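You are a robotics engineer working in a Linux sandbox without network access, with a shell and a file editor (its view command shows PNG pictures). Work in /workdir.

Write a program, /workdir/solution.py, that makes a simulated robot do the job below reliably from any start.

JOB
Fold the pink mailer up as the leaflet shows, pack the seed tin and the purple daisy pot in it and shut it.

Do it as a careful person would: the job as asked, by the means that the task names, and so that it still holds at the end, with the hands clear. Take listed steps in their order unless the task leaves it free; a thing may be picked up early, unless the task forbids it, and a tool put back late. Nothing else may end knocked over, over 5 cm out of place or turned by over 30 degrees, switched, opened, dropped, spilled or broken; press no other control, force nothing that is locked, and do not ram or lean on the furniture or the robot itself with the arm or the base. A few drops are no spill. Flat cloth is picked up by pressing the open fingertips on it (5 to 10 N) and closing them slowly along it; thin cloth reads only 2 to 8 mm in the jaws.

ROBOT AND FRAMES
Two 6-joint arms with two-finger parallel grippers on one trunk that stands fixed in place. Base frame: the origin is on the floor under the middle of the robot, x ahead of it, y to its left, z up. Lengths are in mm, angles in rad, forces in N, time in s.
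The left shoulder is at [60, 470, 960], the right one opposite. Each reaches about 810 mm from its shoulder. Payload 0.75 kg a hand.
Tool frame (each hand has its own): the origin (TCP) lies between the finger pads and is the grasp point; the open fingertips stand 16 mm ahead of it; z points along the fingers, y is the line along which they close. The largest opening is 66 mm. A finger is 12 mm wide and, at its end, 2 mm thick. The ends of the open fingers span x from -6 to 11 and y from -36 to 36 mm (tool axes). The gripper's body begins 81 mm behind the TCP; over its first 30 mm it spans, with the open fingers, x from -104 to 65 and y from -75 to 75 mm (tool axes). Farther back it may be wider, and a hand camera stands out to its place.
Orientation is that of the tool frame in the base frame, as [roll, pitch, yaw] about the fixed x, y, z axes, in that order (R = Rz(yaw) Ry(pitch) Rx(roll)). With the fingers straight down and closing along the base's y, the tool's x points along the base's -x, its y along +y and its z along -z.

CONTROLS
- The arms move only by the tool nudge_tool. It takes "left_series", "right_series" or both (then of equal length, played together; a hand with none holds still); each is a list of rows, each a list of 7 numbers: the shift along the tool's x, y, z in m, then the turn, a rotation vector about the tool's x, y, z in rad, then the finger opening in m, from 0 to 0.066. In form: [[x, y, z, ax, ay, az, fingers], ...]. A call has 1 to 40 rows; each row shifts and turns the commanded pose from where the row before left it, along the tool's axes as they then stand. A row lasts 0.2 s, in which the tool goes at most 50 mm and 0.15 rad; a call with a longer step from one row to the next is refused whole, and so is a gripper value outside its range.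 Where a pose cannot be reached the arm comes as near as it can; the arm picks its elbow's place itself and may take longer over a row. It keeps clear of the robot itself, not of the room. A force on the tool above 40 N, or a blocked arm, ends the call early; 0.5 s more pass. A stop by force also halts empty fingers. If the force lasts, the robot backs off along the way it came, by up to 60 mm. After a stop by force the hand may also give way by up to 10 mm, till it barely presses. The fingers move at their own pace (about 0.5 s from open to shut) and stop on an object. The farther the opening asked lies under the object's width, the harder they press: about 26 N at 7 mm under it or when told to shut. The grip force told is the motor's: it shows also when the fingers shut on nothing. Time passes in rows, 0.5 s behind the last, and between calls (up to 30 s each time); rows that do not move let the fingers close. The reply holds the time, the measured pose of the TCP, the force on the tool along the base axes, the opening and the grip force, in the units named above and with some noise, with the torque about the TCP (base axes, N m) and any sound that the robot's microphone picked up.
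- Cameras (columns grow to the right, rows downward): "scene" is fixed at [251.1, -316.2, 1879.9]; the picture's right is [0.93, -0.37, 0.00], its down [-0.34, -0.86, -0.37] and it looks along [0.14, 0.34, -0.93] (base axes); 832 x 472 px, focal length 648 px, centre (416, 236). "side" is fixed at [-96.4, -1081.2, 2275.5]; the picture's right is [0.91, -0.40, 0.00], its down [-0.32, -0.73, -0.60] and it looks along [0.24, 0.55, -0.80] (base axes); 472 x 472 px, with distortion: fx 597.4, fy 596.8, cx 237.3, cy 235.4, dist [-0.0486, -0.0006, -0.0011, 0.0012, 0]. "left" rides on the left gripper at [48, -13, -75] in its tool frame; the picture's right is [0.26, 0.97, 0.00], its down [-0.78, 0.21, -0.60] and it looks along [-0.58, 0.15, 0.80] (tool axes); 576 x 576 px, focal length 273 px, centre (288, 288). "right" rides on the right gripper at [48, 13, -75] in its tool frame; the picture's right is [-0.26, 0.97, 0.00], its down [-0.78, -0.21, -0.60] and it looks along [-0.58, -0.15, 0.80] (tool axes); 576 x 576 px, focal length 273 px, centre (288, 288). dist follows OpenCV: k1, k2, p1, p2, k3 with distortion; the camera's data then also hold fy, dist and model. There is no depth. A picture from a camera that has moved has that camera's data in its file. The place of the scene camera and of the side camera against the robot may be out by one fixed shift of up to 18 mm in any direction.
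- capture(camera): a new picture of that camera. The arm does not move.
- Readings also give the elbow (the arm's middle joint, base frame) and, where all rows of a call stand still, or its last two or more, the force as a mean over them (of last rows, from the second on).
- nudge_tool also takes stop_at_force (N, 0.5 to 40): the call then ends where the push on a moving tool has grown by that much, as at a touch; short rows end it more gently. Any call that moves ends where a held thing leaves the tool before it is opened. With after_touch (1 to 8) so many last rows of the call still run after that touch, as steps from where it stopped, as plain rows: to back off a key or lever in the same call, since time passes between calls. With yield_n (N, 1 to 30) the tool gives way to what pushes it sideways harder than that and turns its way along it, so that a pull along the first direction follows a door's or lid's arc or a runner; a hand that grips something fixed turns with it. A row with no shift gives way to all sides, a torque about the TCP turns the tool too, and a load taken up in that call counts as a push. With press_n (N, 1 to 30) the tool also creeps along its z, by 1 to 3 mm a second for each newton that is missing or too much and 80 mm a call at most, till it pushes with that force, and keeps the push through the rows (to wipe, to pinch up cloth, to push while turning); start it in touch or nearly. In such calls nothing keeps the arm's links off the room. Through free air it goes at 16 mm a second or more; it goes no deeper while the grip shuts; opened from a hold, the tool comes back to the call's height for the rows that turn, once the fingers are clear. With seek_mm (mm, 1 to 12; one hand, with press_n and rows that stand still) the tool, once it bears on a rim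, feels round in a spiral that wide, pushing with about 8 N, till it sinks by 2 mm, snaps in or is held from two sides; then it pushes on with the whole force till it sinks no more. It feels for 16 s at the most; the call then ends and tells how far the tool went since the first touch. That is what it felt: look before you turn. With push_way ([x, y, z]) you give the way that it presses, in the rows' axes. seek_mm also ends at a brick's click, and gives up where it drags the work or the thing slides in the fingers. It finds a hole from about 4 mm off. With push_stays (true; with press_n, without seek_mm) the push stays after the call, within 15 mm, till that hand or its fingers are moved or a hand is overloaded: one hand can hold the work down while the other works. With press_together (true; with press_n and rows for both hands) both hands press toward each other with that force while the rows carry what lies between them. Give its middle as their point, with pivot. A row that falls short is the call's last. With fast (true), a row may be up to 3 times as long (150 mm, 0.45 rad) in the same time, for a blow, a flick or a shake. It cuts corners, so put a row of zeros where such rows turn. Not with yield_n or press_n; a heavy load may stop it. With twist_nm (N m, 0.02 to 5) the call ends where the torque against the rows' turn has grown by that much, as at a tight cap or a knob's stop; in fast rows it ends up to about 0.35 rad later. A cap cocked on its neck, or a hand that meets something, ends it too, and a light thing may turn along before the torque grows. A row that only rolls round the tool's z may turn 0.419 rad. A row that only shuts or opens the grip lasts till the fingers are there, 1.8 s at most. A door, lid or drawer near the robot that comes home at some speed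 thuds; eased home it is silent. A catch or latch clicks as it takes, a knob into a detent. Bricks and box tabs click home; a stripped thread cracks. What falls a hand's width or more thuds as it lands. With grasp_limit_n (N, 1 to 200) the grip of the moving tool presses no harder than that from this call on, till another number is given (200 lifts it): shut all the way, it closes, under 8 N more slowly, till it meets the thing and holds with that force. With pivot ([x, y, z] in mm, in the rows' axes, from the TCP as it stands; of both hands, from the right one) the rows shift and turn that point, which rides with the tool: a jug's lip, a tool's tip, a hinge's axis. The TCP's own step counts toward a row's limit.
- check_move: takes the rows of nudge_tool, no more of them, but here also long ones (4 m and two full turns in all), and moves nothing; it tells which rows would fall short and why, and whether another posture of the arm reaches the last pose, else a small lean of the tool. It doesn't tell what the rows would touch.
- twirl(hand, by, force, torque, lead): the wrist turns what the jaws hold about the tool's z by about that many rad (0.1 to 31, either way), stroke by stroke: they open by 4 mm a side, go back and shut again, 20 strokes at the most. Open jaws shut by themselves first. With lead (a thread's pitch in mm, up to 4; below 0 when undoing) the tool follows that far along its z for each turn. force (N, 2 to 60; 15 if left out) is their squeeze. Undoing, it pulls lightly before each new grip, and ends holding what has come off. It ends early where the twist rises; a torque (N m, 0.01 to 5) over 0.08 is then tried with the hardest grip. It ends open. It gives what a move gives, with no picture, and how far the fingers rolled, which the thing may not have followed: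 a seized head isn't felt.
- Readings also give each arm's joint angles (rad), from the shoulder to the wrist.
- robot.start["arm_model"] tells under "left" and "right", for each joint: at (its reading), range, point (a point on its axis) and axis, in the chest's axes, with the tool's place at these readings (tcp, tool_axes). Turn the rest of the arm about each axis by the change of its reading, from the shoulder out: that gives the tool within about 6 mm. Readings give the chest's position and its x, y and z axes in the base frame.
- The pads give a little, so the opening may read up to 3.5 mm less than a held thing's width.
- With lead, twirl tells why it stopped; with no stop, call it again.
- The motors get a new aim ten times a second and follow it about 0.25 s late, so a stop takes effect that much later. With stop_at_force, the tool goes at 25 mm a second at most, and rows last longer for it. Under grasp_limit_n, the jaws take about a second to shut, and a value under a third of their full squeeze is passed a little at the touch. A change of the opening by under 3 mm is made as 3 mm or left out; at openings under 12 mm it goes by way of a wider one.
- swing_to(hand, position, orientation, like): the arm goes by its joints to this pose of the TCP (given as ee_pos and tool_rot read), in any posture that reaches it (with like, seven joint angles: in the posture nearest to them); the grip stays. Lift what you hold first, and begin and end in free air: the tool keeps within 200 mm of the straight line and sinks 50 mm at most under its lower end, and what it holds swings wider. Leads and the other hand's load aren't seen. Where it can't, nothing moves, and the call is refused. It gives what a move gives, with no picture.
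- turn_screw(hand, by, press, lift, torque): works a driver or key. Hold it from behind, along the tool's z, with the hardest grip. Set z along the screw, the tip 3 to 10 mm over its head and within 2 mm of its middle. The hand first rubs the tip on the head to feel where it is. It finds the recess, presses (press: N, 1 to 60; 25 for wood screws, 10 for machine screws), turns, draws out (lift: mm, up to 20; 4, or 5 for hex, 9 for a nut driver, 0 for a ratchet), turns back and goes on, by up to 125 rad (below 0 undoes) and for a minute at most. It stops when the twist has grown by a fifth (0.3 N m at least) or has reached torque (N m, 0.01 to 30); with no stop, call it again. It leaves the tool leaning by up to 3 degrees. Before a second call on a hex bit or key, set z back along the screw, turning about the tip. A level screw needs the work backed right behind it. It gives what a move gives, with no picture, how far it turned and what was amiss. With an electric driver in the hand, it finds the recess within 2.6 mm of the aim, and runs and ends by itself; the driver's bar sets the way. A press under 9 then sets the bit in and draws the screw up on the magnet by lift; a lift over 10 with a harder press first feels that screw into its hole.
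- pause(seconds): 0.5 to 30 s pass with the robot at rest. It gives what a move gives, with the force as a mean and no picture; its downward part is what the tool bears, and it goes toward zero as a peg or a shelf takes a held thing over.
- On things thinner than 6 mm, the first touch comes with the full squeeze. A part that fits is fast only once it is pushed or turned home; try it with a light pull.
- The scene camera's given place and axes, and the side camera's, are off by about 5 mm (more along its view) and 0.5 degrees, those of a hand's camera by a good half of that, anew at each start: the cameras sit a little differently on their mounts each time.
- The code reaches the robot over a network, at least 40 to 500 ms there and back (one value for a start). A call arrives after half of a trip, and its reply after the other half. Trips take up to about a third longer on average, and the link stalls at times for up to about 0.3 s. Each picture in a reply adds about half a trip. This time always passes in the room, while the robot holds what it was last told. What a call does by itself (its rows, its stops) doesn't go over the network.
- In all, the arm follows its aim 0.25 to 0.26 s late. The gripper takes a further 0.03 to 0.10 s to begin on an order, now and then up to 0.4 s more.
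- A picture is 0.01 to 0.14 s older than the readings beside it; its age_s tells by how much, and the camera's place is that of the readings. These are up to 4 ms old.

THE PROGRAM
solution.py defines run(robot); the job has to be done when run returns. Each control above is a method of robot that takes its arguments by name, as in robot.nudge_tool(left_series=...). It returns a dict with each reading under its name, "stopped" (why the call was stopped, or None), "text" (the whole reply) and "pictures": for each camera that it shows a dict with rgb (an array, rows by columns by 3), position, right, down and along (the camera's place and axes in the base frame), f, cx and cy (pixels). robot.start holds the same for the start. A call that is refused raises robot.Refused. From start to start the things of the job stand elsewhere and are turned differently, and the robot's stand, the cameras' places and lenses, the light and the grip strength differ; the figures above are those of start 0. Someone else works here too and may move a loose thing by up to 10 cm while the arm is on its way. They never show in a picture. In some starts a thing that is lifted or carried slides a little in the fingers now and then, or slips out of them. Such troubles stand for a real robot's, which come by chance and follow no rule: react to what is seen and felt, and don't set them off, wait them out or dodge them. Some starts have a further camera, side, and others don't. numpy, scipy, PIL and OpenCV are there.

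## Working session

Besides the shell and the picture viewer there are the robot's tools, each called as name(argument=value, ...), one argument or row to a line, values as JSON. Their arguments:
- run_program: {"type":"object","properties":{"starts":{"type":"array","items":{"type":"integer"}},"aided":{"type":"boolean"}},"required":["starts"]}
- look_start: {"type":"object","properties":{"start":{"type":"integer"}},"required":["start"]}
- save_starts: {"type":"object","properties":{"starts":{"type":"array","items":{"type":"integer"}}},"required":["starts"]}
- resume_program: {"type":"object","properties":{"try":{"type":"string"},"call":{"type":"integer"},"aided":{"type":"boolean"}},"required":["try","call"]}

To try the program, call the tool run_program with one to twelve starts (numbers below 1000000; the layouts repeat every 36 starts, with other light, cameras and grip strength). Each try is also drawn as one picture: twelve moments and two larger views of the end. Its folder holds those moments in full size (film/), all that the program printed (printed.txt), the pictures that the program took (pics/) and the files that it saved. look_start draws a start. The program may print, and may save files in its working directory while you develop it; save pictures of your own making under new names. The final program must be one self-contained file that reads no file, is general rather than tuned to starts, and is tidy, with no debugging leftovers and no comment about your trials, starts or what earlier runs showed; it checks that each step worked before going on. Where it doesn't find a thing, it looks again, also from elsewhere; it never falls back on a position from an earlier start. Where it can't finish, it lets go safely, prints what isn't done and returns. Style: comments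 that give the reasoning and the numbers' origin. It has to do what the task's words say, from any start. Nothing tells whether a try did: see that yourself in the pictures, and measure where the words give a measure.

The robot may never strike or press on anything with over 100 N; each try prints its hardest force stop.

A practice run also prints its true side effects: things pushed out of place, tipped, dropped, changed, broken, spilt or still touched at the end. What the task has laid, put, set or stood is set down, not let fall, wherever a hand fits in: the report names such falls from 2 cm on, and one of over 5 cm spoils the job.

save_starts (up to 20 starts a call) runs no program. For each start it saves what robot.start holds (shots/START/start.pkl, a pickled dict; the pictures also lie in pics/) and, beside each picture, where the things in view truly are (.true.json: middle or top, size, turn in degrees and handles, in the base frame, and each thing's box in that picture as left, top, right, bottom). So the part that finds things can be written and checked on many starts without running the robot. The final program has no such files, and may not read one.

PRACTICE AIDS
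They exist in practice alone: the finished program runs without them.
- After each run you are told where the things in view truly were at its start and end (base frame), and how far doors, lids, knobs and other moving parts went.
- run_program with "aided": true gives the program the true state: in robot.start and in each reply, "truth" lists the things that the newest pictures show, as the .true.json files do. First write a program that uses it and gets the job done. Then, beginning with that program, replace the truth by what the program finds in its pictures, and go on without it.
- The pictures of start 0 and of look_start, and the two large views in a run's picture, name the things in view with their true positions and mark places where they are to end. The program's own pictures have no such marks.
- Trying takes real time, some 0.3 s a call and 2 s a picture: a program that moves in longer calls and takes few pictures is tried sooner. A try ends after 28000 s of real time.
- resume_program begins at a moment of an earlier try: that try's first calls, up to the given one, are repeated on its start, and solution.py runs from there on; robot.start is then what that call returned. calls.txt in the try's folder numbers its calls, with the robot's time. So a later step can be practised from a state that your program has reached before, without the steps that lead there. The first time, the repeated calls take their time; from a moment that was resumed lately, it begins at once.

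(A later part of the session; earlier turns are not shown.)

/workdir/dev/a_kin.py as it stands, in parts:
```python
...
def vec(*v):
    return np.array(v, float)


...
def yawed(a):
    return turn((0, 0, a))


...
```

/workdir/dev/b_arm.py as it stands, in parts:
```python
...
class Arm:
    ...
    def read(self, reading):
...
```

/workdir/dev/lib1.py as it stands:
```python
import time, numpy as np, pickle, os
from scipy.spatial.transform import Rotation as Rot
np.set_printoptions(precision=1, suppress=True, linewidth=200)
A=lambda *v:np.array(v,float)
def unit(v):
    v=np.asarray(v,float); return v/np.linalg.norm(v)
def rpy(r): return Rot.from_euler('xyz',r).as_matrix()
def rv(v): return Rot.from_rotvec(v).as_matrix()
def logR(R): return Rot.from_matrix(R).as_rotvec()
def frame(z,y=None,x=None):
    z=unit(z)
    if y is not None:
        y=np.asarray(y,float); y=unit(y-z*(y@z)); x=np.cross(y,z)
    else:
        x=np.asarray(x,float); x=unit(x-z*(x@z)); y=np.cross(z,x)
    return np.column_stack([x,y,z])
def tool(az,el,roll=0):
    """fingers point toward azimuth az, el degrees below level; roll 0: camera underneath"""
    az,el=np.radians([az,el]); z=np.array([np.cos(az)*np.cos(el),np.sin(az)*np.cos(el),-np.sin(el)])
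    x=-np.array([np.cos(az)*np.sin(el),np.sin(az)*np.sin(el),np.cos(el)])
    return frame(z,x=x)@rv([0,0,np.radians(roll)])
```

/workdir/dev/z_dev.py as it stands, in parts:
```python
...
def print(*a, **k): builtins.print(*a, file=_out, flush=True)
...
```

```bash
cd /workdir; for r in 052 053 054 056 057 058 059 060; do echo "== $r"; cat runs/${r}_start21/out.txt | cut -c1-170; done; tail -3 runs/060_start21/calls.txt | cut -c1-200; ls -ld --time-style=full-iso runs/0[25]* | awk '{print $7,$9}' | cut -c1-8,19-
```

```text
== 052
-- roll
230 (91, 80, 15, 22, 72, 2.4, 40) |l [17.8 52.  68.2] e[ 1.8 -1.4  0.8] F[-5  4  3] w39.2 box[ 0 -1  1] -0 0 front=91 back=83 lid=-10 LO=91 LT=82 LI=7 LFE=101 LBE=100 RO=
231 (91, 78, 35, 23, 82, 2.4, 36) |l [18.5 51.1 63.2] e[ 2.5 -2.4  2.9] F[-4  4  5] w36.4 box[ 0 -1  1] -0 0 LT=84 LI=14
232 (91, 80, 50, 30, 88, 2) |l [19.3 50.6 52.1] e[ 3.3 -0.9  3. ] F[-5  6  6] w33.5 box[ 0 -1  1] -0 0 LT=81 LI=40 LBE=97
233 (90, 84, 62, 44, 90, 2) |l [18.6 50.3 33.2] e[2.6 0.  1.7] F[-4  5  5] w33.7 box[ 0 -1  1] -0 0 LT=86 LI=58 LBE=95
234 (90, 86, 68, 58, 90, 2) |l [15.6 50.  13.8] e[-0.4  0.8 -1.6] F[0 2 5] w33.7 box[ 0 -1  1] -0 0 LO=90 LT=88 LI=67 LBE=93
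CHECKPOINT low 234
235 (90, 84, 78, 58, 90, 1.4) |l [16.2 57.6 11.9] e[ 0.2  0.3 -0.3] F[ 6 -6 -4] w26.1 box[ 1 -1  2] -0 0 back=84 LT=89 LI=74 LBE=91
236 (90, 76, 91, 58, 90, 1.4) |l [16.1 61.4 12.1] e[ 0.1 -0.9  0.4] F[ 6 -8  0] w23.6 box[ 1 -1  2] -0 0 LO=89 LT=88 LI=78 LBE=90
237 (90, 68, 105, 58, 90, 1.4) |l [16.2 67.5 13.1] e[ 0.2 -1.1  1.7] F[ 5 -4 -1] w17.3 box[ 1 -1  1] -0 0 LT=75 LI=96
   >> 238 stopped in row 1 (left hand): the held thing left the tool; the commanded pose is now the measured one
239 (90, 64, 114, 58, 90, 1.4) |l [16.2 72.  13.5] e[ 0.2 -1.8  2.2] F[ 4 -6 -7] w12.2 box[ 1 -1  2] -1 0 LO=90 LT=69 LI=107 RO=0
240 (90, 64, 117, 58, 90, 1.4) |l [17.  74.7 14.4] e[ 1.  -2.1  3.2] F[ 2 -3 -8] w8.3 box[ 2 -2  2] -1 1 back=83 LI=111
CHECKPOINT in 240
241 light |l [16.  79.5 14.8] e[ 0.  -1.3  3.6] F[ 0  0 -8] w9.0 box[ 2 -1  3] -1 1
242 drag |l [17.2 79.3 13.5] e[ 1.2 -1.5  5.3] F[-3  5  4] w9.0 box[ 2 -1  1] -1 0 front=90
243 drag |l [18.1 79.1 11.4] e[ 2.1 -1.7  6.2] F[-3  3  6] w9.5 box[ 2 -1  1] -1 0 LT=75 LI=105
CHECKPOINT dragged 243
244 open |l [18.6 77.3 10.1] e[ 2.6 -3.5  4.9] F[0 0 2] w24.3 box[ 2 -1  1] -1 0 LI=104
245 off |l [21.7 72.2 87.9] e[ 3.  -5.1  7.8] F[ 1 -1 -5] w24.3 box[ 2 -1  1] -1 0
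CHECKPOINT roll 245
== 053
-- ridge
250 on |l [14.  77.2 72.2] e[ 2.  -1.3  2.2] F[ 0 -1  2] box[0 0 1] -0 0 front=90 back=83 lid=-10 LO=90 LT=75 LI=104 LFE=90 LBE=90 RT=1 RFE=96 RBE=95
   >> 251 heard: click, click
251 F4 |l [12.9 77.8 68.4] e[ 0.9 -0.7  0.4] F[1 0 5] box[0 0 1] -0 0 LT=80 LI=99
time: 561.9 | left_ee_pos: [394.0, 126.1, 823.4] | left_tool_rot: [2.965, -0.082, 0.098] | left_contact_force: [0.7, -0.1, 5.2] | left_torque: [0.1, 0.19, -0.04] | left_w
252 F8 |l [12.9 77.7 68.3] e[ 0.9 -0.8  0.3] F[ 1 -1 10] box[0 0 1] -0 0 back=88
time: 563.3 | left_ee_pos: [394.0, 126.1, 823.3] | left_tool_rot: [2.964, -0.082, 0.094] | left_contact_force: [0.8, -0.8, 9.7] | left_torque: [-0.05, -0.07, 0.03] | left
253 F14 |l [13.  77.8 68.2] e[ 1.  -0.7  0.2] F[ 6 -7 14] box[0 0 1] -0 0
time: 564.8 | left_ee_pos: [394.0, 126.2, 823.2] | left_tool_rot: [2.962, -0.085, 0.094] | left_contact_force: [6.0, -6.4, 13.9] | left_torque: [-0.01, 0.13, 0.04] | left
254 F22 |l [12.9 78.  68.2] e[ 0.9 -0.5  0.2] F[ 3 -3 16] box[0 0 1] -0 0 LT=81 LI=98
time: 566.2 | left_ee_pos: [394.0, 126.4, 823.2] | left_tool_rot: [2.96, -0.082, 0.094] | left_contact_force: [2.9, -3.4, 16.4] | left_torque: [-0.27, -0.18, 0.09] | left
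255 off |l [ 15.6  74.3 102. ] e[ 3.6 -4.2  4. ] F[ 0  0 -4] box[0 0 1] 1 0 LT=82
CHECKPOINT ridge 255
-- unhold
257 open |l [ 16.   73.7 103.7] e[ 4.  -4.8  5.7] F[ 1 -1 -4] |r [-52.1 -21.2  33.6] e[2.8 3.4 1.6] F[ 4  5 -2] w39.8 box[-1  5  1] 2 0
258 off |l [ 16.4  73.3 104.3] e[ 4.4 -5.2  6.3] F[ 1 -1 -4] |r [-51.2 -39.8  97.5] e[0.4 3.9 8.3] F[ 6  7 -3] w39.8 box[-1  5  1] 2 0
CHECKPOINT unhold 259
== 054
-- hold
267 held |l [-51.9  33.5  47. ] e[ 2.1 -2.5  0.6] F[ 3 -7 10] w1.8 box[ 1 -1  3] -1 1 front=90 back=88 lid=-10 LO=90 LT=81 LI=98 LFE=90 LBE=90 RT=1 RFE=96 RBE=95
CHECKPOINT hold 267
-- side
273 tilt |l [-53.5  37.2  41.3] e[1.9 0.2 0.6] F[ 5 -5 -5] w1.8 |r [  15.5 -228.6   12.2] e[3.5 3.4 3.2] F[1 0 2] box[-1  5 14] -0 8
274 lifted |r [  16.2 -194.2   30.2] e[ 4.2 -1.5  4.6] F[ 0 -2 -5] box[ 1  7 15] 1 9 RO=5 RT=2 RI=2
275 level |l [-54.6  32.3  32.8] e[0.8 1.7 0.8] F[-2  4 14] w1.8 |r [  14.8 -178.    53.9] e[2.8 0.6 3.8] F[ 1 -1 -6] box[-2  5  2] 1 0 RO=27 RT=9 RI=8
276 88 |r [ 15.4 -88.5  91.9] e[3.4 0.9 5.2] F[-4 -5  2] box[0 0 2] -0 0 RO=86 RT=6 RI=5
CHECKPOINT up 276
277 over |r [ 22.4 -59.   81.1] e[10.4  0.3 12.5] F[-6 -6  3] w28.1 box[1 0 1] -0 0 back=89 RO=90 RT=51 RI=12
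278 down |r [ 17.5 -50.6  25.1] e[5.5 0.4 6.1] F[-4 -5  5] w34.4 box[1 0 1] -0 0 back=88 RT=99 RI=48 RFE=95 RBE=94
CHECKPOINT low 278
279 home |r [ 19.5 -57.2  23.5] e[7.5 1.3 7.5] F[ 9 11 -3] w25.9 box[1 2 2] 1 0 RI=59 RFE=94 RBE=93
280 home |r [ 18.7 -61.7  23.7] e[6.7 1.5 8.1] F[11 12  0] w23.2 box[1 1 2] 1 0 RT=98 RI=62 RFE=92 RBE=91 RW=-1
281 home |r [ 18.4 -66.2  24.1] e[6.4 2.9 8.8] F[ 7  8 -1] w20.5 box[1 1 2] 1 0 RO=89 RT=91 RI=72 RFE=89 RBE=90
   >> 282 stopped in row 1 (right hand): the held thing left the tool; the commanded pose is now the measured one
   >> 283 heard: click, click
283 home |r [ 17.7 -74.1  24.2] e[5.7 0.8 8.9] F[ 9 11 -3] w11.0 box[2 1 2] 1 0 RO=90 RT=80 RI=99 RFE=90
CHECKPOINT in 283
284 light |r [ 16.2 -79.7  23.7] e[4.2 0.4 8.4] F[1 2 0] w9.0 box[2 1 2] 1 0 back=89 RT=81 RI=100
285 drag |r [ 16.4 -79.5  21.7] e[ 4.4  0.6 10.4] F[-5 -6 10] w9.2 box[2 1 1] 1 0
286 drag |r [ 16.8 -79.7  18.5] e[ 4.8  0.4 11.3] F[-5 -8 10] w9.4 box[2 1 1] 1 0 RW=-2
287 drag |r [ 16.9 -79.6  15.4] e[ 4.9  0.5 12.1] F[-6 -7 11] w9.4 box[2 1 1] 1 0
CHECKPOINT dragged 287
288 open |r [ 14.9 -79.6   8.8] e[2.9 0.5 5.6] F[-1  0  2] w24.1 box[2 1 1] 1 0 RI=98 RW=-3
289 off |r [ 12.5 -76.4  96.7] e[3.9 3.2 8.1] F[ 1  1 -4] w24.1 box[2 1 2] 1 0 back=90 lid=-11 RW=-1
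294 pressed |r [  3.1 -78.8  66.1] e[-0.9  0.7 -2.9] F[-4 -5  7] w4.1 box[2 1 1] 1 0
295 off |r [  4.6 -77.2 105. ] e[0.6 2.3 6. ] F[ 1  1 -4] w4.3 box[2 1 2] 1 0
CHECKPOINT side 295
-- unhold
298 off |l [-51.6  49.4  98.4] e[-0.6 -0.8  0.5] F[ 4 -5 -3] w39.8 |r [  4.9 -76.5 107.2] e[0.9 3.  8.2] F[ 1  2 -3] w4.3 box[ 0 -3  1] -1 0 back=89 lid=-10
CHECKPOINT unhold 299
== 056
-- pack
308 at |r [ 134.4 -250.1    9.6] e[ 1.  -0.2  1.6] F[1 1 2] box[0 0 1] -0 0 front=90 back=89 lid=-10 LO=90 LT=81 LI=98 LFE=90 LBE=90 RO=90 RT=81 RI=98 RFE=90 RBE=90 RW=-1
309 grip |r [ 133.7 -251.6    5.2] e[ 0.3 -1.7 -2.8] F[-1 -1  2] w49.0 box[0 0 1] -0 0
310 over |r [-12.8 -19.1  88.1] e[ 0.2 -0.1 -0.7] F[ -6 -11   0] w49.0 box[0 0 1] -0 0 LO=89
312 down |r [ -4.  -16.3  11.5] e[1.  2.7 2.2] F[1 2 2] w49.0 box[0 0 1] -0 0 LO=90
[ -1.8 -15.   15. ]
313 open |r [ -4.2 -16.9   9.6] e[0.8 2.1 0.3] F[1 3 1] w56.0 box[0 0 1] -0 0
314 off |r [-16.4 -15.5 102.2] e[-0.1  1.4  2.6] F[ 1  0 -4] w56.0 box[0 0 1] -0 0 LO=89
[ -2.8 -17.   12. ]
319 at |r [ 214.  -173.9   16.3] e[-2.9 -2.5 -5.7] F[0 0 2] box[0 0 1] -0 0 LO=90
320 grip |r [ 213.1 -174.    12.4] e[-3.7 -2.6 -9.6] F[-9 -5  1] w39.4 box[0 0 1] -0 0
324 over |r [  9.8  24.1 101.3] e[-1.2 -1.9 -1.5] F[ -7 -12   0] w38.7 box[0 0 1] -0 0 RO=89
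326 down |r [20.6 27.4 20.9] e[ 1.6  1.4 -2.4] F[2 4 2] w38.7 box[0 0 1] -0 0 RO=90
[23.1 29.  27. ]
327 open |r [19.9 26.6 19.9] e[ 0.9  0.6 -3.4] F[-5 -9  2] w46.8 box[0 0 1] -0 0
328 off |r [  9.8  26.  114.5] e[ 1.9 -0.6  4.6] F[ 1  1 -4] w46.6 box[0 0 1] -0 0 RO=89
[24.1 28.9 21. ]
CHECKPOINT pack 329
-- flapsL
332 pinched |l [ 71.6  56.6 208.7] e[ 2.6 -0.4  0.1] F[ 7 -3 -4] w1.8 box[ 2 -2  3] -0 2 front=89 back=90 lid=-8 RO=90
333 rolled |l [ 27.6  57.  154. ] e[-2.3 -0.  -1. ] F[-3  2  4] w1.8 box[60 -2  7] -0 5 front=90 back=91 lid=20 tuck=87
337 swept |r [ 56.5 -79.7 129.7] e[ 22.1 -18.2  -1.1] F[-3 -8  3] box[10  6  4] -2 1 back=90 lid=0 tuck=53 LO=91 RW=38
339 off |r [  53.5 -149.1  142. ] e[ 2.1 -2.1  2.4] F[ 7  2 -4] box[12 -5  5] -3 2 front=88 back=92 lid=1 tuck=51 LO=90 RW=16
341 free |l [ 20.5 107.2 209.7] e[ 2.3 -0.4  1.6] F[ 5 -3 -4] w39.8 box[14 -4  1] -2 0 front=90 back=90 tuck=43
CHECKPOINT flapsL 341
-- flapsR
344 pinched |r [ 39.  -54.9 201. ] e[-2.7  2.1 -0. ] F[-5 -4  1] w2.0 box[ 1 -2  4] 1 2 lid=0 tuck=39
347 swept |l [ 41.   68.4 129.1] e[ 6.6  6.9 -1.7] F[-5  5  2] box[ 7 -6  3] 1 1 lid=-1 LW=96 RO=89
349 off |l [ 53.3 146.1 139.2] e[2.4 1.1 1.4] F[ 6 -3 -5] box[11 -4  2] 1 0 back=91 tuck=38 LW=48
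351 free |r [  31.  -105.8  220.6] e[0.2 1.4 2.7] F[ 6  5 -3] w40.0 box[11 -4  1] 1 0 back=90 lid=0 RO=90
CHECKPOINT flapsR 351
-- wings
357 in |l [ 24.3  70.7 127.4] e[-1.6  2.6 -0.9] F[ 6 -2 -4] |r [ 28.8 -67.2 143.7] e[ 2.9  0.9 15.4] F[2 0 5] box[19 28 10] -7 10 back=79 lid=20 LW=49 RW=39
358 10 |l [ 14.9  70.3 124.1] e[-0.8  2.1  1.5] F[ 5 -3 -5] |r [ 16.8 -65.9 139.2] e[ 1.2  2.2 16.6] F[2 1 4] box[24 30  2] -7 0 back=91 lid=17 LW=47 RW=32
359 24 |l [  0.8  70.1 112. ] e[-2.4  2.   0.4] F[1 0 4] |r [  6.6 -63.2 127.3] e[ 3.4  4.9 15.7] F[-1  0 16] box[28 32  5] -6 2 back=90 lid=25 LT=86 LI=93 LW=45 RT=85 RI
360 36 |l [ -5.5  70.  101.1] e[-0.4  1.8  1. ] F[1 0 2] |r [  4.4 -64.3 125.3] e[ 9.5  3.8 25.2] F[ 0 -2 22] box[28 32  6] -6 3 lid=27 LW=41 RT=90 RW=43
361 48 |l [-11.7  69.8  86. ] e[-0.9  1.7 -1.1] F[1 0 3] |r [  3.5 -62.3 123.9] e[14.4  5.9 36.8] F[-2 -3 29] box[28 32  5] -6 2 lid=28 LW=38 RT=94 RW=42
362 off |l [-15.  104.1  99.1] e[-3.3 -0.7  1.1] F[ 4 -3 -5] |r [ -1.  -96.1 131.1] e[-4.6  1.2 -4.8] F[ 4  2 -5] box[25 30  1] -6 0 LW=37 RI=86 RW=20 lid? tuck?
CHECKPOINT wings 362
-- shut
368 (np.float64(27.700000000000003), 37.8) |r [-13.5  -3.1 168. ] e[ 5.2 -3.1 -5.9] F[-1 -3  1] box[ 5 13  1] 0 0 lid=9 tuck=41 RW=19
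369 (np.float64(27.700000000000003), 80) |r [-18.2  -5.1 150.8] e[ 4.2 -5.1 -3.1] F[0 1 2] box[ 5 13  1] 0 0
370 (np.float64(28.700000000000003), 100) |r [-22.8  -1.9 138.5] e[-2.5 -1.9 -5. ] F[1 3 3] box[ 5 13  1] 0 0
371 (50, 118) |r [-32.6  -4.5 103.8] e[ 2.9 -4.5 -3.2] F[1 1 3] box[ 5 13  1] 0 0
372 (57, 120) |r [-35.3  -4.2  91.3] e[ 3.5 -4.2 -4.3] F[1 1 3] box[ 5 13  1] 0 0
373 (63, 116) |r [-40.1  -3.5  82.2] e[ 3.2 -3.5 -3.8] F[1 3 2] box[ 5 13  1] 0 0
374 (69, 110) |r [-44.5  -3.2  72.7] e[ 3.2 -3.2 -3.2] F[1 1 3] box[ 5 13  1] 0 0 tuck?
375 let |r [-60.5  -6.2  76.5] e[ 4.  -3.  -2.3] F[ 3 11 -5] box[ 5 13  1] 0 0
CHECKPOINT entered 375
377 82 |r [-29.2  -5.6  77.9] e[ 4.5 -5.6 -3.9] F[1 2 3] box[ 5 13  1] 0 0
378 90 |r [-32.8  -6.3  62.9] e[ 2.2 -6.3 -6.5] F[-1 -4  2] box[ 5 13  1] 0 0 tuck?
379 pressed |r [-33.3  -6.6  60.5] e[ 1.7 -6.6 -8.9] F[-1 -6 13] box[ 5 13  2] 0 0 tuck?
380 off |r [-32.1   1.2 130.4] e[2.9 1.2 1. ] F[ 0  0 -5] box[ 5 13  1] 0 0
382 end |r [-32.2   2.7 135.6] e[2.8 2.7 6.2] F[ 2  4 -2] box[ 5 13  1] 0 0
CHECKPOINT shut 382
== 057
-- hold
335 ridge |r [ -2.9 -80.1  67.5] e[ 2.1 -0.6 -1.5] F[ 4  2 17] box[0 0 2] -0 0 front=90 back=89 lid=-10 LO=90 LT=81 LI=98 LFE=90 LBE=90 RO=90 RT=81 RI=98 RFE=90 RBE=90 RW
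CHECKPOINT hold 335
-- tuck
338 pinched |l [ 68.   56.3 203.4] e[-0.9 -0.7 -5.2] F[ 7 -4 -6] w2.0 box[ 0 -1  2] 0 0 back=90 lid=-6 tuck=-1 LO=89
339 60 |l [ 31.1  56.4 190.8] e[-2.9 -0.6 -2.2] F[ 1 -1  1] w2.0 box[ 0 -1  2] -1 0 lid=0 tuck=51 LO=90
340 rolled |l [ 34.1  57.  148.8] e[-1.1  0.   2.4] F[-3  3  5] w2.0 box[ 0 -1  2] -1 0 lid=-2 tuck=130
343 free |l [ 10.7 107.8 194.3] e[-0.7  0.2  1.8] F[ 4 -3 -5] w35.8 box[ 1 -1  2] -1 0 lid=-7 tuck=67
CHECKPOINT tuck 343
-- wingL
349 45 |l [ 41.2 102.1 106.5] e[ 3.7  3.9 -1. ] F[ 7  0 -6] w42.7 box[-1  0  2] 1 1 back=91 LW=31 lid?
350 90 |l [ 31.5  82.5 108. ] e[ 6.4  6.5 -0.8] F[-1  4 -3] w42.8 box[-1 -1  3] 1 1 lid=-4 LW=72
351 120 |l [ 35.5  62.9 109.9] e[7.2 5.3 1.4] F[-3  4  2] w35.8 box[-1 -1  3] 1 1 back=90 lid=-8 LW=114
352 154 |l [ 46.7  47.1 107.9] e[5.3 3.7 0.8] F[-4  5  3] w16.0 box[ 0 -1  3] 1 1 lid=-9 LW=153
353 shut |l [ 55.8  45.9 106.4] e[5.5 2.5 0.3] F[-3  5  2] w5.4 box[-1 -1  2] 1 1 back=91 lid=-7 LW=172
354 off |l [ 24.5  98.5 108. ] e[-0.6  1.5 -0.8] F[ 4 -2 -6] w42.3 box[-1 -1  1] 1 0 back=90 LW=92 lid?
355 away |l [ 25.6 133.7 115.5] e[ 0.2  1.3 -0.9] F[ 5 -1 -6] w42.3 box[-1 -1  1] 1 0 lid?
CHECKPOINT wingL 355
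-- other
361 ridge |l [-6.  78.5 68.3] e[-1.  -1.  -0.7] F[ 1 -2 18] box[0 0 1] -0 0 lid=-8 LT=82 RO=89
CHECKPOINT other 361
-- wingR
367 45 |r [  45.9 -106.4  107.1] e[ 6.8 -8.3 -0.9] F[ 9  1 -6] w42.7 box[0 0 2] -0 0 back=91 LT=84 LI=96 RO=90 RW=21 lid?
368 90 |r [ 43.6 -91.1 108.2] e[ 16.9 -15.1  -1.6] F[-4 -8  4] w42.7 box[-1  0  3] -0 1 LT=87 LI=93 RW=34 lid?
369 120 |r [ 50.5 -74.8 107.1] e[ 20.6 -17.2  -2.2] F[-4 -7  4] w35.3 box[-1  0  3] -0 1 lid=6 LT=89 LI=91 RW=24
370 154 |r [ 58.9 -56.1 107.3] e[ 16.  -12.7  -0.1] F[-4 -7  4] w18.2 box[-1  0  3] -0 1 lid=5 LT=90
371 shut |r [ 61.6 -50.4 103.9] e[ 9.8 -7.  -2.2] F[-2 -5  2] box[-1  0  2] -0 0 lid=3 LI=90
372 off |r [ 30.  -97.1 113.3] e[ 3.2 -0.1  3.5] F[ 7  3 -6] w42.8 box[-17  -4   5] -10 2 lid=2 LT=91 LI=89 RW=14
373 away |r [  34.2 -130.3  125.6] e[3.  0.8 4. ] F[ 7  3 -6] w42.8 box[-17  -4   5] -10 2 RO=91
373 TROUBLE right wing is 13.8 |l [-8.3 77.8 67.6] e[-3.3 -1.8 -1.4] F[ 0 -2 18] |r [  34.2 -130.3  125.6] e[3.  0.8 4. ] F[ 7  3 -6] w42.8 box[-17  -4   5] -10 2
== 058
-- wingR
367 45 |r [  43.5 -102.1  108.9] e[ 5.1 -4.6  0.9] F[11  3 -4] w12.6 box[-3 -2  2] -2 0 front=90 back=92 lid=3 tuck=67 LO=90 LT=85 LI=95 LFE=90 LBE=90 LW=92 RO=90 RT=81 R
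368 90 |r [ 35.8 -81.2 112.6] e[ 9.  -6.2  2.9] F[10  1 -4] w42.3 box[-7 -3  3] -5 1 lid=10 LT=86 RW=12
369 120 |r [ 39.5 -64.6 111.1] e[ 9.6 -7.   1.8] F[-4 -7  3] w36.2 box[-8 -3  3] -5 1 back=91 lid=11 RW=13
370 154 |r [ 49.7 -49.7 108.5] e[ 6.7 -6.3  1.1] F[-5 -6  3] w17.6 box[-8 -3  3] -5 1 lid=8 RO=91 RW=6
371 shut |r [ 56.8 -47.8 107.2] e[ 5.  -4.4  1.1] F[-1 -2  2] box[-8 -3  3] -5 1 lid=2 LI=94 RO=90 RW=3
372 off |r [ 29.6 -98.6 112.6] e[ 2.9 -1.6  2.9] F[ 7  5 -4] w42.1 box[-16  -4   4] -10 1 lid=3 RW=2
373 away |r [  36.1 -129.2  133.4] e[ 4.  -0.3  3.4] F[ 7  4 -3] w42.3 box[-16  -4   3] -10 1 lid=2 RO=91 RW=1
373 TROUBLE right wing is 1.4 |l [-7.9 77.2 68.1] e[-2.9 -2.4 -0.9] F[-2  0 17] |r [  36.1 -129.2  133.4] e[ 4.  -0.3  3.4] F[ 7  4 -3] w42.3 box[-16  -4   3] -10 1
== 059
-- rollR
364 in |r [ 63.3 -90.1 117. ] e[ 1.4  1.9 -1.8] F[-5 -2  3] w5.8 box[0 0 1] -0 0 front=90 back=90 lid=-8 tuck=67 LO=90 LT=84 LI=97 LFE=90 LBE=90 LW=92 RO=90 RT=81 RI=98 R
365 half |r [ 48.8 -84.3 122.5] e[ 3.2 -0.2  1.3] F[-4 -6  3] w6.1 box[0 0 2] -0 0 LI=96 RW=43
366 rolled |r [ 45.2 -67.6 122.7] e[ 2.8 -1.1  1.1] F[-3 -9  1] w6.1 box[0 0 2] -0 0 lid=-10 RW=97
369 off |r [   8.2 -114.8  141.1] e[2.8 1.4 0.7] F[ 3  4 -5] w29.7 box[0 0 1] -0 0 lid=-8 RW=45
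CHECKPOINT rollR 369
-- wingR
375 90 |r [ 24.6 -72.6 108. ] e[-1.3  2.4  1.5] F[-5 -5  2] w44.6 box[0 0 2] 0 0 back=91 RW=95
376 120 |r [ 30.8 -57.6 106.3] e[1.7 0.  0.2] F[-8 -5  2] w37.8 box[0 0 2] 0 0 back=90 lid=-10 RW=119
377 154 |r [ 45.6 -46.8 106.3] e[ 3.4 -3.4  2. ] F[-7 -6  2] w20.3 box[0 0 2] 0 1 LT=85 LI=95 RW=148
378 shut |r [ 57.3 -47.2 104.8] e[ 5.2 -3.8  1.8] F[-2 -5  2] w5.2 box[-1  0  2] -1 1 back=91 lid=-8 LT=86 LI=94 RW=172
379 off |r [ 31.  -97.5 108.3] e[ 5.  -0.5  1.8] F[ 7  4 -4] w43.9 box[-1  0  1] -1 0 back=90 LT=87 RW=94
380 away |r [  37.4 -127.8  123.8] e[4.4 1.2 0.3] F[ 7  3 -4] w43.9 box[-1  0  1] -1 0
CHECKPOINT wingR 380
-- shut
385 [-8. 67.] |r [ 53.2  -3.4 187.1] e[ 3.9 -3.4  0.5] F[ 9 10  1] box[0 0 1] -0 0 RO=89
386 [ 8. 67.] |r [ 20.1  -2.1 183.6] e[ 4.8 -2.1  3.3] F[ 6 10  0] box[0 0 1] -0 0 back=91 lid=-2 tuck=81
387 [20. 70.] |r [ -2.9  -2.6 171.4] e[ 4.9 -2.6  2.9] F[ 5  8 -1] box[0 0 1] -0 0 lid=8 tuck=87
388 [32 88] |r [-22.   -2.  145.4] e[ 3.7 -2.   0.2] F[0 1 3] box[0 0 1] -0 0 lid=14 tuck=104
389 [ 42 100] |r [-31.5  -2.8 125.2] e[ 3.3 -2.8 -0.6] F[1 1 2] box[0 0 1] -0 0 lid=1 tuck=67
390 [ 50 114] |r [-33.3  -2.2 108.2] e[ 3.4 -2.2 -1.5] F[0 1 3] box[0 0 1] -0 0
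391 [ 57 120] |r [-35.1  -2.4  95.8] e[ 3.6 -2.4 -1.9] F[1 0 2] box[0 0 1] -0 0
392 [ 63 116] |r [-39.8  -1.9  86.4] e[ 3.5 -1.9 -1.6] F[1 1 2] box[0 0 1] -0 0 RO=90 tuck?
393 [ 69 110] |r [-45.   -1.7  76.3] e[ 2.7 -1.7 -1.7] F[1 1 3] box[0 0 1] -0 0 tuck?
394 let |r [-62.3  -3.2  81.6] e[ 2.7 -1.5 -0.7] F[ 3  6 -5] box[0 0 1] -0 0 tuck?
CHECKPOINT entered 394
396 82 |r [-30.7  -3.3  80.8] e[ 3.  -3.3 -1. ] F[1 2 1] box[0 0 1] -0 0 RW=93 tuck?
397 90 |r [-32.4  -4.1  66.2] e[ 2.6 -4.1 -3.2] F[ 0 -2  1] box[0 0 1] -0 0 tuck?
398 pressed |r [-34.4  -5.7  61.3] e[ 0.6 -5.7 -8.1] F[ 0 -1  9] box[0 0 1] -0 0 tuck?
399 off |r [-33.7  -3.3 128.4] e[ 1.3 -3.3 -1. ] F[ 0  0 -3] box[0 0 1] -0 0 RO=89
402 end |r [-32.5  -1.7 133.7] e[ 2.5 -1.7  4.3] F[ 0  2 -4] box[0 0 1] -0 0 LT=86
CHECKPOINT shut 402
== 060
-- shut
385 [-8. 67.] |r [ 45.3 -22.9 188.7] e[-0.3  1.1  0.4] F[2 2 3] w36.7 box[0 0 1] -0 0 front=90 back=90 lid=-8 tuck=67 LO=90 LT=87 LI=94 LFE=90 LBE=90 LW=92 RO=89 RT=81 RI
386 [ -6. 100.] |r [ 38.  -23.7 178.2] e[2.3 0.3 6.7] F[10  8  1] w46.6 box[0 0 1] -0 0 lid=-4 tuck=83
387 [ -4. 126.] |r [ 40.8 -23.3 164.2] e[5.8 0.7 6.6] F[1 0 7] w40.5 box[0 0 1] -0 0 lid=-5 tuck=119
388 [ 10 126] |r [ 14.5 -22.2 158.1] e[0.3 1.8 6.6] F[7 7 3] w27.0 box[0 0 1] -0 0 back=91 lid=7 tuck=116
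389 [ 22 126] |r [ -2.4 -21.6 151.6] e[-0.3  2.4  9.4] F[6 8 3] w27.5 box[0 0 1] -0 0 lid=17 tuck=112
390 [ 34 126] |r [-16.5 -21.1 141.2] e[-0.5  2.9 10.5] F[5 7 3] w25.6 box[0 0 1] -0 0 lid=28 tuck=111
391 [ 46 126] |r [-30.1 -18.8 124.8] e[-2.4  5.2  9. ] F[3 5 4] w25.6 box[0 0 1] -0 0 lid=41 tuck=114 RW=93
392 [ 57 126] |r [-42.7 -18.  104.9] e[-7.   6.   3.6] F[-1  1  7] w25.7 box[0 0 1] -0 0 lid=56 tuck=111
393 [ 65 121] |r [-47.3 -17.7  94.8] e[-5.5  6.3  3.3] F[0 2 5] w25.7 box[0 0 1] -0 0 lid=64 tuck=106
394 [ 72 115] |r [-50.5 -17.9  85.1] e[-3.9  6.1  2.6] F[1 3 4] w25.6 box[0 0 1] -0 0 lid=70 tuck=104
395 let |r [-16.9 -23.6  99.9] e[8.1 0.4 4.7] F[ 6  8 -2] w51.8 box[0 0 1] -0 0 lid=65 tuck=106
CHECKPOINT entered 395
396 80 2 |r [-23.4 -25.1  83.9] e[ 4.8 -1.1 -0. ] F[1 3 4] w51.8 box[0 0 1] -0 0 lid=78 tuck=100
397 86 3 |r [-25.4 -26.3  73.4] e[ 4.2 -2.3 -1.8] F[1 1 5] w51.8 box[0 0 1] -0 0 front=89 lid=86 tuck=94
398 90 4 |r [-26.2 -26.6  67.2] e[ 3.8 -2.6 -2.2] F[1 2 4] w51.8 box[0 0 1] -0 0 lid=91 tuck=89
399 90 10 |r [-27.4 -27.1  65.2] e[ 2.6 -3.1 -4.2] F[ 3  4 10] w52.7 box[0 0 1] -0 0 tuck=88
400 off |r [-27.5 -23.3 130.6] e[2.5 0.7 1.2] F[ 0  0 -5] w51.7 box[0 0 1] -0 0
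403 end |r [-26.7 -21.6 135.6] e[3.3 2.4 6.2] F[ 1  3 -2] w51.7 box[0 0 1] -0 0 LT=86
CHECKPOINT shut 403
401 885.9 s nudge_tool
402 896.8 s pause
403 897.1 s capture
10:47:55 runs/020_start21
10:56:04 runs/021_start21
11:01:12 runs/022_start21
11:04:13 runs/023_start21
11:09:10 runs/024_start21
11:12:53 runs/025_start21
11:21:07 runs/026_start21
11:26:01 runs/027_start21
11:39:56 runs/028_start21
11:41:56 runs/029_start21
13:27:37 runs/050_start21
13:30:12 runs/051_start21
13:36:33 runs/052_start21
13:38:28 runs/053_start21
13:44:20 runs/054_start21
13:58:06 runs/055_start21
14:10:31 runs/056_start21
14:16:27 runs/057_start21
14:22:57 runs/058_start21
14:28:04 runs/059_start21
```

```bash
cd /workdir; ls tmp | tr '\n' ' '; echo; cat tmp/lay.py | head -60; python3 - <<'E'
import json
d=json.load(open('shots/21/pics/000_scene.true.json'))
for t in d['things']:
    if 'mailer ' not in t['name'] or 'lid' in t['name']: print(t)
E
time python3 tmp/kc2.py
```

```text
a.png avg.npy b.png ba.py back.pkl back1.pkl back2.pkl backup.pkl blank0.png brk.pkl cams21.pkl cap.pkl carry.pkl clamp.pkl col.py curl.pkl dbg.py deep.pkl down.pkl drag.pkl dragged.pkl earsL.pkl earsR.pkl entered.pkl flapsL.pkl flapsR.pkl fr.py fr2.py free.pkl front.pkl front2.pkl frontpre.pkl frontup.pkl g.py hand.pkl hold.pkl hull.py in.pkl kc.py kc2.py lay.py leaf0.png lid.pkl log.pkl low.pkl m.py nudge.pkl other.pkl out.txt over.pkl pack.pkl park.pkl pinch.pkl pk.py poses.pkl pre.pkl press.pkl pressed.pkl probe.pkl r120.pkl raise.pkl rect.py regrip.pkl res21.pkl ridge.pkl roll.pkl rollR.pkl root.pkl s1.py s2.py s3.py s4.py seat.pkl sheet0.png sheet1.png sheet2.png sheet3.png shut.pkl side.pkl st.py swap.pkl swap2.pkl swleft.pkl t.py t1.py t2.py trace.pkl tuck.pkl unclamp.pkl under.pkl unhold.pkl unpress.pkl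 up.pkl wing.pkl wingL.pkl wingR.pkl wings.pkl 
exec(open('dev/lib1.py').read()+open('dev/card0.py').read())
import json,glob
poses=pickle.load(open('tmp/poses.pkl','rb')); tiles=[]
for n in range(36):
    st=pickle.load(open(f'shots/{n}/start.pkl','rb')); c0,a=poses[n]; T={}
    for f in glob.glob(f'shots/{n}/pics/*.true.json'):
        for t in json.load(open(f))['things']: T[t['name']]=t
    Rb=rv([0,0,a])[:2,:2]
    g=lambda k:(np.round(Rb.T@(A(*T[k]['centre'][:2])-c0)).astype(int) if k in T else None)
    print(n,np.round(c0).astype(int),round(np.degrees(a)),'tin',g('seed tin'),'pot',g('purple daisy pot'),end='\n' if n%2 else '  |  ')
    S=4.0; xs=np.arange(900,100,-S); ys=np.arange(500,-400,-S); X=np.stack([*np.meshgrid(xs,ys,indexing='ij'),np.full((len(xs),len(ys)),740.)],-1)
    ims=[]
    for cam in('scene','side'):
        pic=st['pictures'][cam]; R,c=cam_of(pic); xy,z=project(pic,R,c,X); ims.append(cv2.remap(pic['rgb'],xy[...,0].astype('f4'),xy[...,1].astype('f4'),1))
    im=np.where((ims[1].astype(int).sum(2)>ims[0].astype(int).sum(2)+120)[...,None],ims[1],ims[0]).copy()
    cv2.line(im,(0,int(750/S)),(300,int(750/S)),(255,0,0),1); cv2.drawMarker(im,(int(500/S),int(500/S)),(0,255,0),0,10); cv2.putText(im,str(n),(2,14),0,.5,(255,255,0),1); tiles.append(im)
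cv2.imwrite('tmp/a.png',np.vstack([np.hstack(tiles[i:i+6]) for i in range(0,36,6)])[...,::-1])
{'name': 'pink mailer', 'centre': [344.0, 71.0, 741.0], 'size': [166.0, 108.0, 3.0], 'yaw': -89.0, 'tilt': 0, 'foot_top_z': [740.0, 743.0], 'box': [317, 254, 427, 340]}
{'name': 'seed tin', 'centre': [460.0, -129.0, 749.0], 'size': [50.0, 50.0, 18.0], 'yaw': 55.0, 'tilt': 0, 'foot_top_z': [740.0, 758.0], 'box': [487, 255, 516, 284]}
{'name': 'purple daisy pot', 'centre': [611.0, -109.0, 758.0], 'size': [42.0, 41.0, 36.0], 'yaw': -142.0, 'tilt': 0, 'foot_top_z': [740.0, 776.0], 'box': [504, 176, 528, 201]}
{'name': 'pink mailer left lid wing', 'centre': [514.0, 170.0, 741.0], 'handles': [[524.0, 194.0, 741.0]], 'moves': 'turns', 'axis': [1.0, 0.02, 0.0], 'pivot': [512.0, 146.0, 741.0], 'now': 0.0, 'shut_open': [90.0, 0.0], 'box': [339, 177, 374, 222]}
{'name': 'pink mailer lid', 'centre': [515.0, 74.0, 741.0], 'moves': 'turns', 'axis': [0.02, -1.0, 0.0], 'pivot': [463.0, 73.0, 741.0], 'now': -0.0, 'shut_open': [90.0, 0.0], 'box': [357, 174, 450, 246]}
{'name': 'pink mailer right lid wing', 'centre': [517.0, -22.0, 741.0], 'handles': [[527.0, -46.0, 741.0]], 'moves': 'turns', 'axis': [-1.0, -0.02, 0.0], 'pivot': [515.0, 2.0, 741.0], 'now': 0.0, 'shut_open': [90.0, 0.0], 'box': [433, 199, 474, 246]}
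[343.74  71.32] 0.8857660556457132 34
1.5 [168.88   0.08] [ 0.38  0.06 -1.46]
   left rms [0.37 0.26 0.23 0.21 0.12 0.13] dq [-0.47  0.23 -0.14  1.01  0.2  -4.71] mount [ 0.11 -0.22  0.01] [ 1.33  1.17 -1.57] nom [ 48.49 -12.71 -75.88]
   right rms [0.43 0.43 0.34 0.21 0.15 0.18] dq [ 0.92  1.18 -1.2  -3.45  1.14 -0.17] mount [ 0.31 -0.02  0.02] [0.14 0.35 2.04] nom [ 47.79  12.49 -74.76]
2.2 [168.79   0.08] [ 0.37  0.07 -1.29]
   left rms [0.45 0.4  0.24 0.23 0.13 0.14] dq [-0.48  0.17 -0.13  1.02  0.23 -4.7 ] mount [ 0.11 -0.24  0.01] [ 1.46  1.15 -1.78] nom [ 48.49 -12.71 -75.88]
   right rms [0.53 0.49 0.41 0.22 0.17 0.2 ] dq [ 0.89  1.15 -1.21 -3.43  1.18 -0.2 ] mount [ 0.31 -0.07  0.02] [0.39 0.37 1.9 ] nom [ 47.79  12.49 -74.76]
2.8 [168.21   0.09] [ 0.38  0.08 -1.09]
   left rms [0.51 0.5  0.3  0.23 0.14 0.14] dq [-0.49  0.12 -0.13  1.01  0.26 -4.69] mount [ 0.11 -0.25  0.01] [ 1.54  1.17 -1.99] nom [ 48.49 -12.71 -75.88]
   right rms [0.62 0.5  0.46 0.23 0.2  0.22] dq [ 0.88  1.11 -1.21 -3.41  1.22 -0.21] mount [ 0.33 -0.1   0.02] [0.51 0.48 1.79] nom [ 47.79  12.49 -74.76]
3.4 [166.56   0.1 ] [ 0.4   0.09 -0.84]
   left rms [0.53 0.53 0.32 0.23 0.15 0.15] dq [-0.49  0.08 -0.14  1.01  0.29 -4.67] mount [ 0.11 -0.25  0.01] [ 1.55  1.18 -2.2 ] nom [ 48.49 -12.71 -75.88]
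   right rms [0.71 0.5  0.52 0.24 0.24 0.24] dq [ 0.86  1.09 -1.24 -3.41  1.26 -0.21] mount [ 0.35 -0.11  0.02] [0.57 0.58 1.59] nom [ 47.79  12.49 -74.76]
real	0m3.348s
user	0m3.123s
sys	0m0.328s
```

```bash
cd /workdir; python3 tmp/lay.py; python3 -c "
import cv2; a=cv2.imread('/workdir/tmp/a.png'); print(a.shape)"
```

```text
0 [319 202] -8 tin [  50 -279] pot [ 198 -174]  |  1 [346 153] -11 tin [ 297 -253] pot [ 139 -225]
2 [312  73] 7 tin [ -10 -304] pot [ 137 -168]  |  3 [367 128] 19 tin [ -48 -271] pot [  71 -165]
4 [324 155] -7 tin [  75 -262] pot [ 238 -186]  |  5 [344  59] 16 tin [ 131 -327] pot [ -55 -314]
6 [246  59] 4 tin [ 135 -264] pot [ 266 -230]  |  7 [384  85] 22 tin [-144 -171] pot [ 137 -339]
8 [358 133] 0 tin [ -46 -292] pot [ 200 -187]  |  9 [346 169] 35 tin [-145 -176] pot [  28 -301]
10 [316  40] 24 tin [ 143 -154] pot [ 205 -192]  |  11 [384 121] 3 tin [ -76 -276] pot [ 212 -188]
12 [301  15] 3 tin [ 270 -136] pot [ 139 -210]  |  13 [345 136] -24 tin [  91 -251] pot [ 167 -190]
14 [328  94] -36 tin [ 151 -221] pot [ 296 -132]  |  15 [274 -14] -17 tin [ 264 -138] pot [ 177 -200]
16 [243  57] -12 tin [ 104 -321] pot [ 115 -231]  |  17 [406 121] 27 tin [-143 -165] pot [-101 -288]
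18 [236   3] -8 tin [  78 -275] pot [ 266 -214]  |  19 [347 144] 33 tin [ -40 -385] pot [  42 -288]
20 [261  68] -11 tin [ 189 -226] pot [ 178 -144]  |  21 [344  71] 1 tin [ 113 -202] pot [ 264 -184]
22 [328  54] 16 tin [ -94 -236] pot [ -25 -362]  |  23 [269 153] -22 tin [ 149 -198] pot [ 284 -181]
24 [331  73] -5 tin [ 296 -272] pot [ 188 -174]  |  25 [316 165] 3 tin [ 170 -175] pot [  29 -306]
26 [300  93] 17 tin [ 147 -185] pot [  71 -264]  |  27 [385 114] 31 tin [-231 -225] pot [  21 -348]
28 [283 -14] 11 tin [ 176 -246] pot [ 263 -193]  |  29 [345 100] -22 tin [  60 -317] pot [ 140 -204]
30 [304 130] 1 tin [  19 -333] pot [ 154 -236]  |  31 [300 106] -2 tin [ -11 -339] pot [ 173 -196]
32 [311 166] 5 tin [ 270 -272] pot [  69 -309]  |  33 [398 203] 2 tin [ 142 -339] pot [ 105 -232]
34 [284  84] -31 tin [ 144 -195] pot [358 -75]  |  35 [336 113] 29 tin [ -74 -361] pot [-182 -301]
(1200, 1350, 3)
```

View /workdir/tmp/a.png

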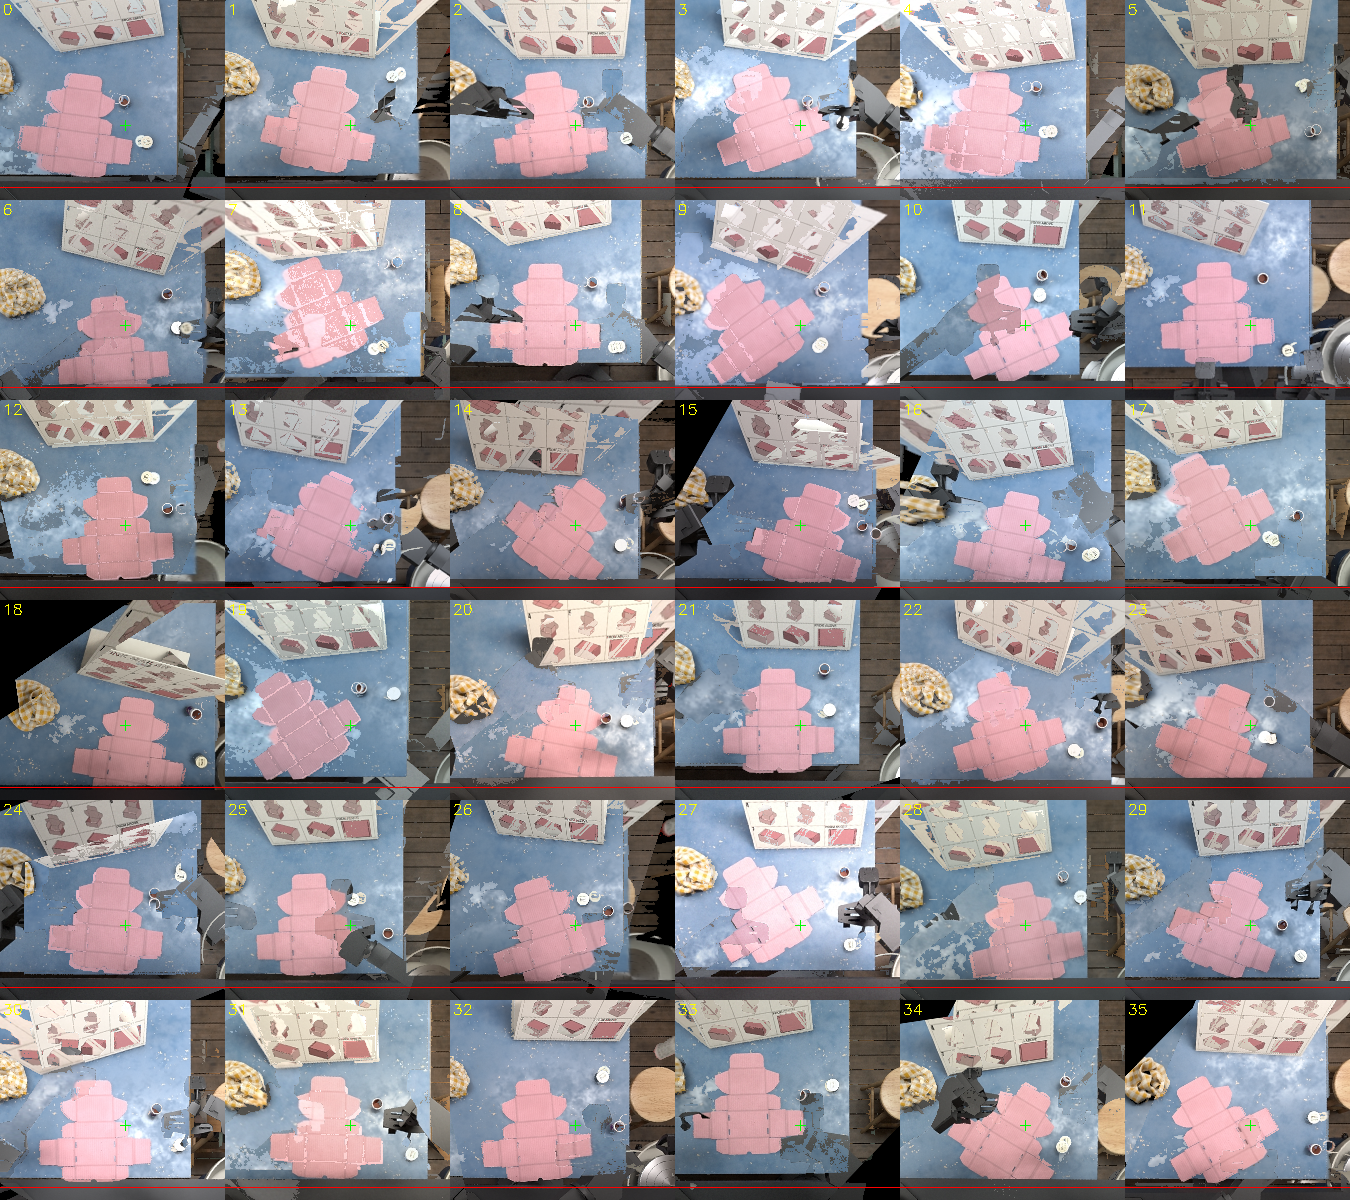

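```bash
cd /workdir; cat > tmp/col2.py <<'E'
exec(open('dev/a_kin.py').read()+open('dev/a_model.py').read())
import pickle
np.set_printoptions(precision=0,suppress=True,linewidth=200)
poses=pickle.load(open('tmp/poses.pkl','rb'))
G=np.mgrid[-40:200:6,-55:55:6].reshape(2,-1).T; G=np.c_[G,np.zeros(len(G))]
for n in range(36):
    st=pickle.load(open(f'shots/{n}/start.pkl','rb')); c0,a=poses[n]; o=f'{n:2d}'
    for cam in('scene','left','right'):
        p=st['pictures'][cam]; im=p['rgb'].astype(float); R=np.column_stack([p['right'],p['down'],p['along']]); Y=(G@yawed(a).T+vec(*c0,740)-p['position'])@R
        xy=(Y[:,:2]/Y[:,2:]*p['f']+(p['cx'],p['cy'])).astype(int); ok=(Y[:,2]>0)&(xy>0).all(1)&(xy<im.shape[1::-1]).all(1)
        c=im[xy[ok,1],xy[ok,0]]; c=c[(c[:,0]>c[:,1]+6)&(c[:,0]>110)]
        b=im[(im[...,2]>im[...,0]+12)&(im[...,1]>70)]
        o+=f" | {np.median(c,0) if len(c)>30 else '      -      '} {np.median(b,0) if len(b)>300 else '-'}"
    if n%2==0 or n in(7,27,9): print(o, np.array(st['left_ee_pos']),np.array(st['right_ee_pos']))
print(st['pictures']['scene'].keys(), st['pictures']['side'].keys())
E
python3 tmp/col2.py; ls runs/060_start21/pics | head; ls runs/005_start21/pics | head -3
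```

```text
 0 | [215. 160. 170.] [116. 139. 163.] | [237. 182. 193.] [112. 142. 167.] |       -       [221. 233. 237.] [ 321.  314. 1001.] [ 383. -631.  984.]
 2 | [254. 194. 201.] [144. 166. 189.] | [216. 157. 160.] [105. 125. 142.] | [222. 169. 185.] [116. 143. 176.] [ 329.  129. 1018.] [ 323. -140.  995.]
 4 | [248. 199. 210.] [145. 170. 200.] | [227. 184. 197.] [118. 147. 177.] |       -       [132. 159. 156.] [361. 209. 970.] [ 360. -673.  990.]
 6 | [202. 151. 160.] [117. 141. 164.] | [206. 163. 179.] [111. 142. 173.] | [143. 122. 141.] [ 78. 106. 135.] [337. 103. 999.] [ 308. -173. 1054.]
 7 | [244. 183. 189.] [117. 137. 158.] | [250. 189. 194.] [123. 145. 165.] | [225. 168. 171.] [119. 140. 160.] [ 334.  115. 1044.] [ 330. -124. 1031.]
 8 | [249. 193. 202.] [128. 153. 179.] | [235. 183. 192.] [116. 142. 166.] | [237. 184. 192.] [136. 163. 190.] [ 359.  214. 1027.] [ 337. -103. 1007.]
 9 | [234. 177. 192.] [122. 143. 172.] | [243. 194. 220.] [124. 156. 198.] | [237. 187. 205.] [125. 155. 190.] [ 462.  381. 1006.] [ 349.  -51. 1036.]
10 | [252. 200. 217.] [150. 185. 219.] | [191. 145. 156.] [ 99. 123. 148.] | [216. 166. 179.] [109. 138. 168.] [ 333.  118. 1046.] [ 317. -156. 1060.]
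12 | [218. 158. 160.] [113. 135. 152.] | [209. 155. 157.] [100. 121. 137.] |       -       [111. 134. 152.] [ 276.   85. 1064.] [ 429. -311.  973.]
14 | [222. 161. 167.] [106. 124. 143.] | [234. 170. 176.] [113. 132. 152.] | [224. 161. 167.] [121. 141. 163.] [ 323.  142. 1032.] [ 318. -154. 1045.]
16 | [227. 179. 196.] [129. 155. 186.] | [212. 158. 170.] [117. 140. 163.] | [220. 162. 173.] [118. 143. 172.] [ 346.   68. 1039.] [ 370. -255. 1022.]
18 | [195. 143. 145.] [ 90. 111. 130.] | [224. 158. 158.] [118. 133. 148.] | [211. 141. 140.] [107. 118. 132.] [ 352.    6. 1009.] [ 324. -320. 1058.]
20 | [251. 181. 181.] [119. 138. 156.] | [218. 166. 175.] [111. 136. 161.] | [214. 156. 160.] [123. 140. 158.] [ 340.   96. 1042.] [ 379. -174.  981.]
22 | [238. 174. 181.] [126. 145. 167.] | [207. 154. 162.] [106. 126. 147.] | [222. 164. 183.] [119. 141. 175.] [ 345.   75. 1010.] [ 361. -209. 1042.]
24 | [215. 161. 171.] [105. 126. 148.] | [216. 167. 182.] [102. 129. 157.] | [251. 186. 198.] [132. 157. 186.] [ 325.  137. 1062.] [ 363. -205. 1048.]
26 | [218. 162. 170.] [115. 137. 160.] | [210. 158. 169.] [104. 128. 153.] | [200. 154. 169.] [112. 139. 171.] [ 326.  134. 1003.] [ 262. -121. 1071.]
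27 | [255. 227. 236.] [160. 180. 210.] | [255. 231. 252.] [146. 180. 220.] | [249. 194. 219.] [135. 167. 207.] [325. 137. 995.] [ 365. -202. 1009.]
28 | [212. 167. 174.] [118. 145. 165.] | [232. 172. 174.] [117. 140. 158.] | [236. 182. 187.] [127. 155. 179.] [ 345.   70. 1038.] [ 407. -295.  978.]
30 | [255. 208. 220.] [137. 165. 195.] | [225. 177. 190.] [104. 130. 157.] | [240. 180. 187.] [135. 157. 182.] [ 415.  235. 1007.] [ 271.  -99. 1060.]
32 | [235. 170. 177.] [124. 145. 170.] | [229. 166. 171.] [124. 144. 165.] | [215. 169. 183.] [111. 142. 172.] [ 309.  171. 1055.] [ 334. -112. 1033.]
34 | [229. 171. 175.] [134. 157. 178.] | [246. 170. 165.] [122. 138. 151.] | [245. 176. 176.] [129. 151. 169.] [ 336.  105. 1010.] [ 374. -183.  987.]
dict_keys(['position', 'right', 'down', 'along', 'f', 'cx', 'cy', 'age_s', 'rgb']) dict_keys(['position', 'right', 'down', 'along', 'f', 'cx', 'cy', 'fy', 'dist', 'model', 'age_s', 'rgb'])
479_scene.json
479_scene.png
000_left.json
000_left.png
000_right.json
```

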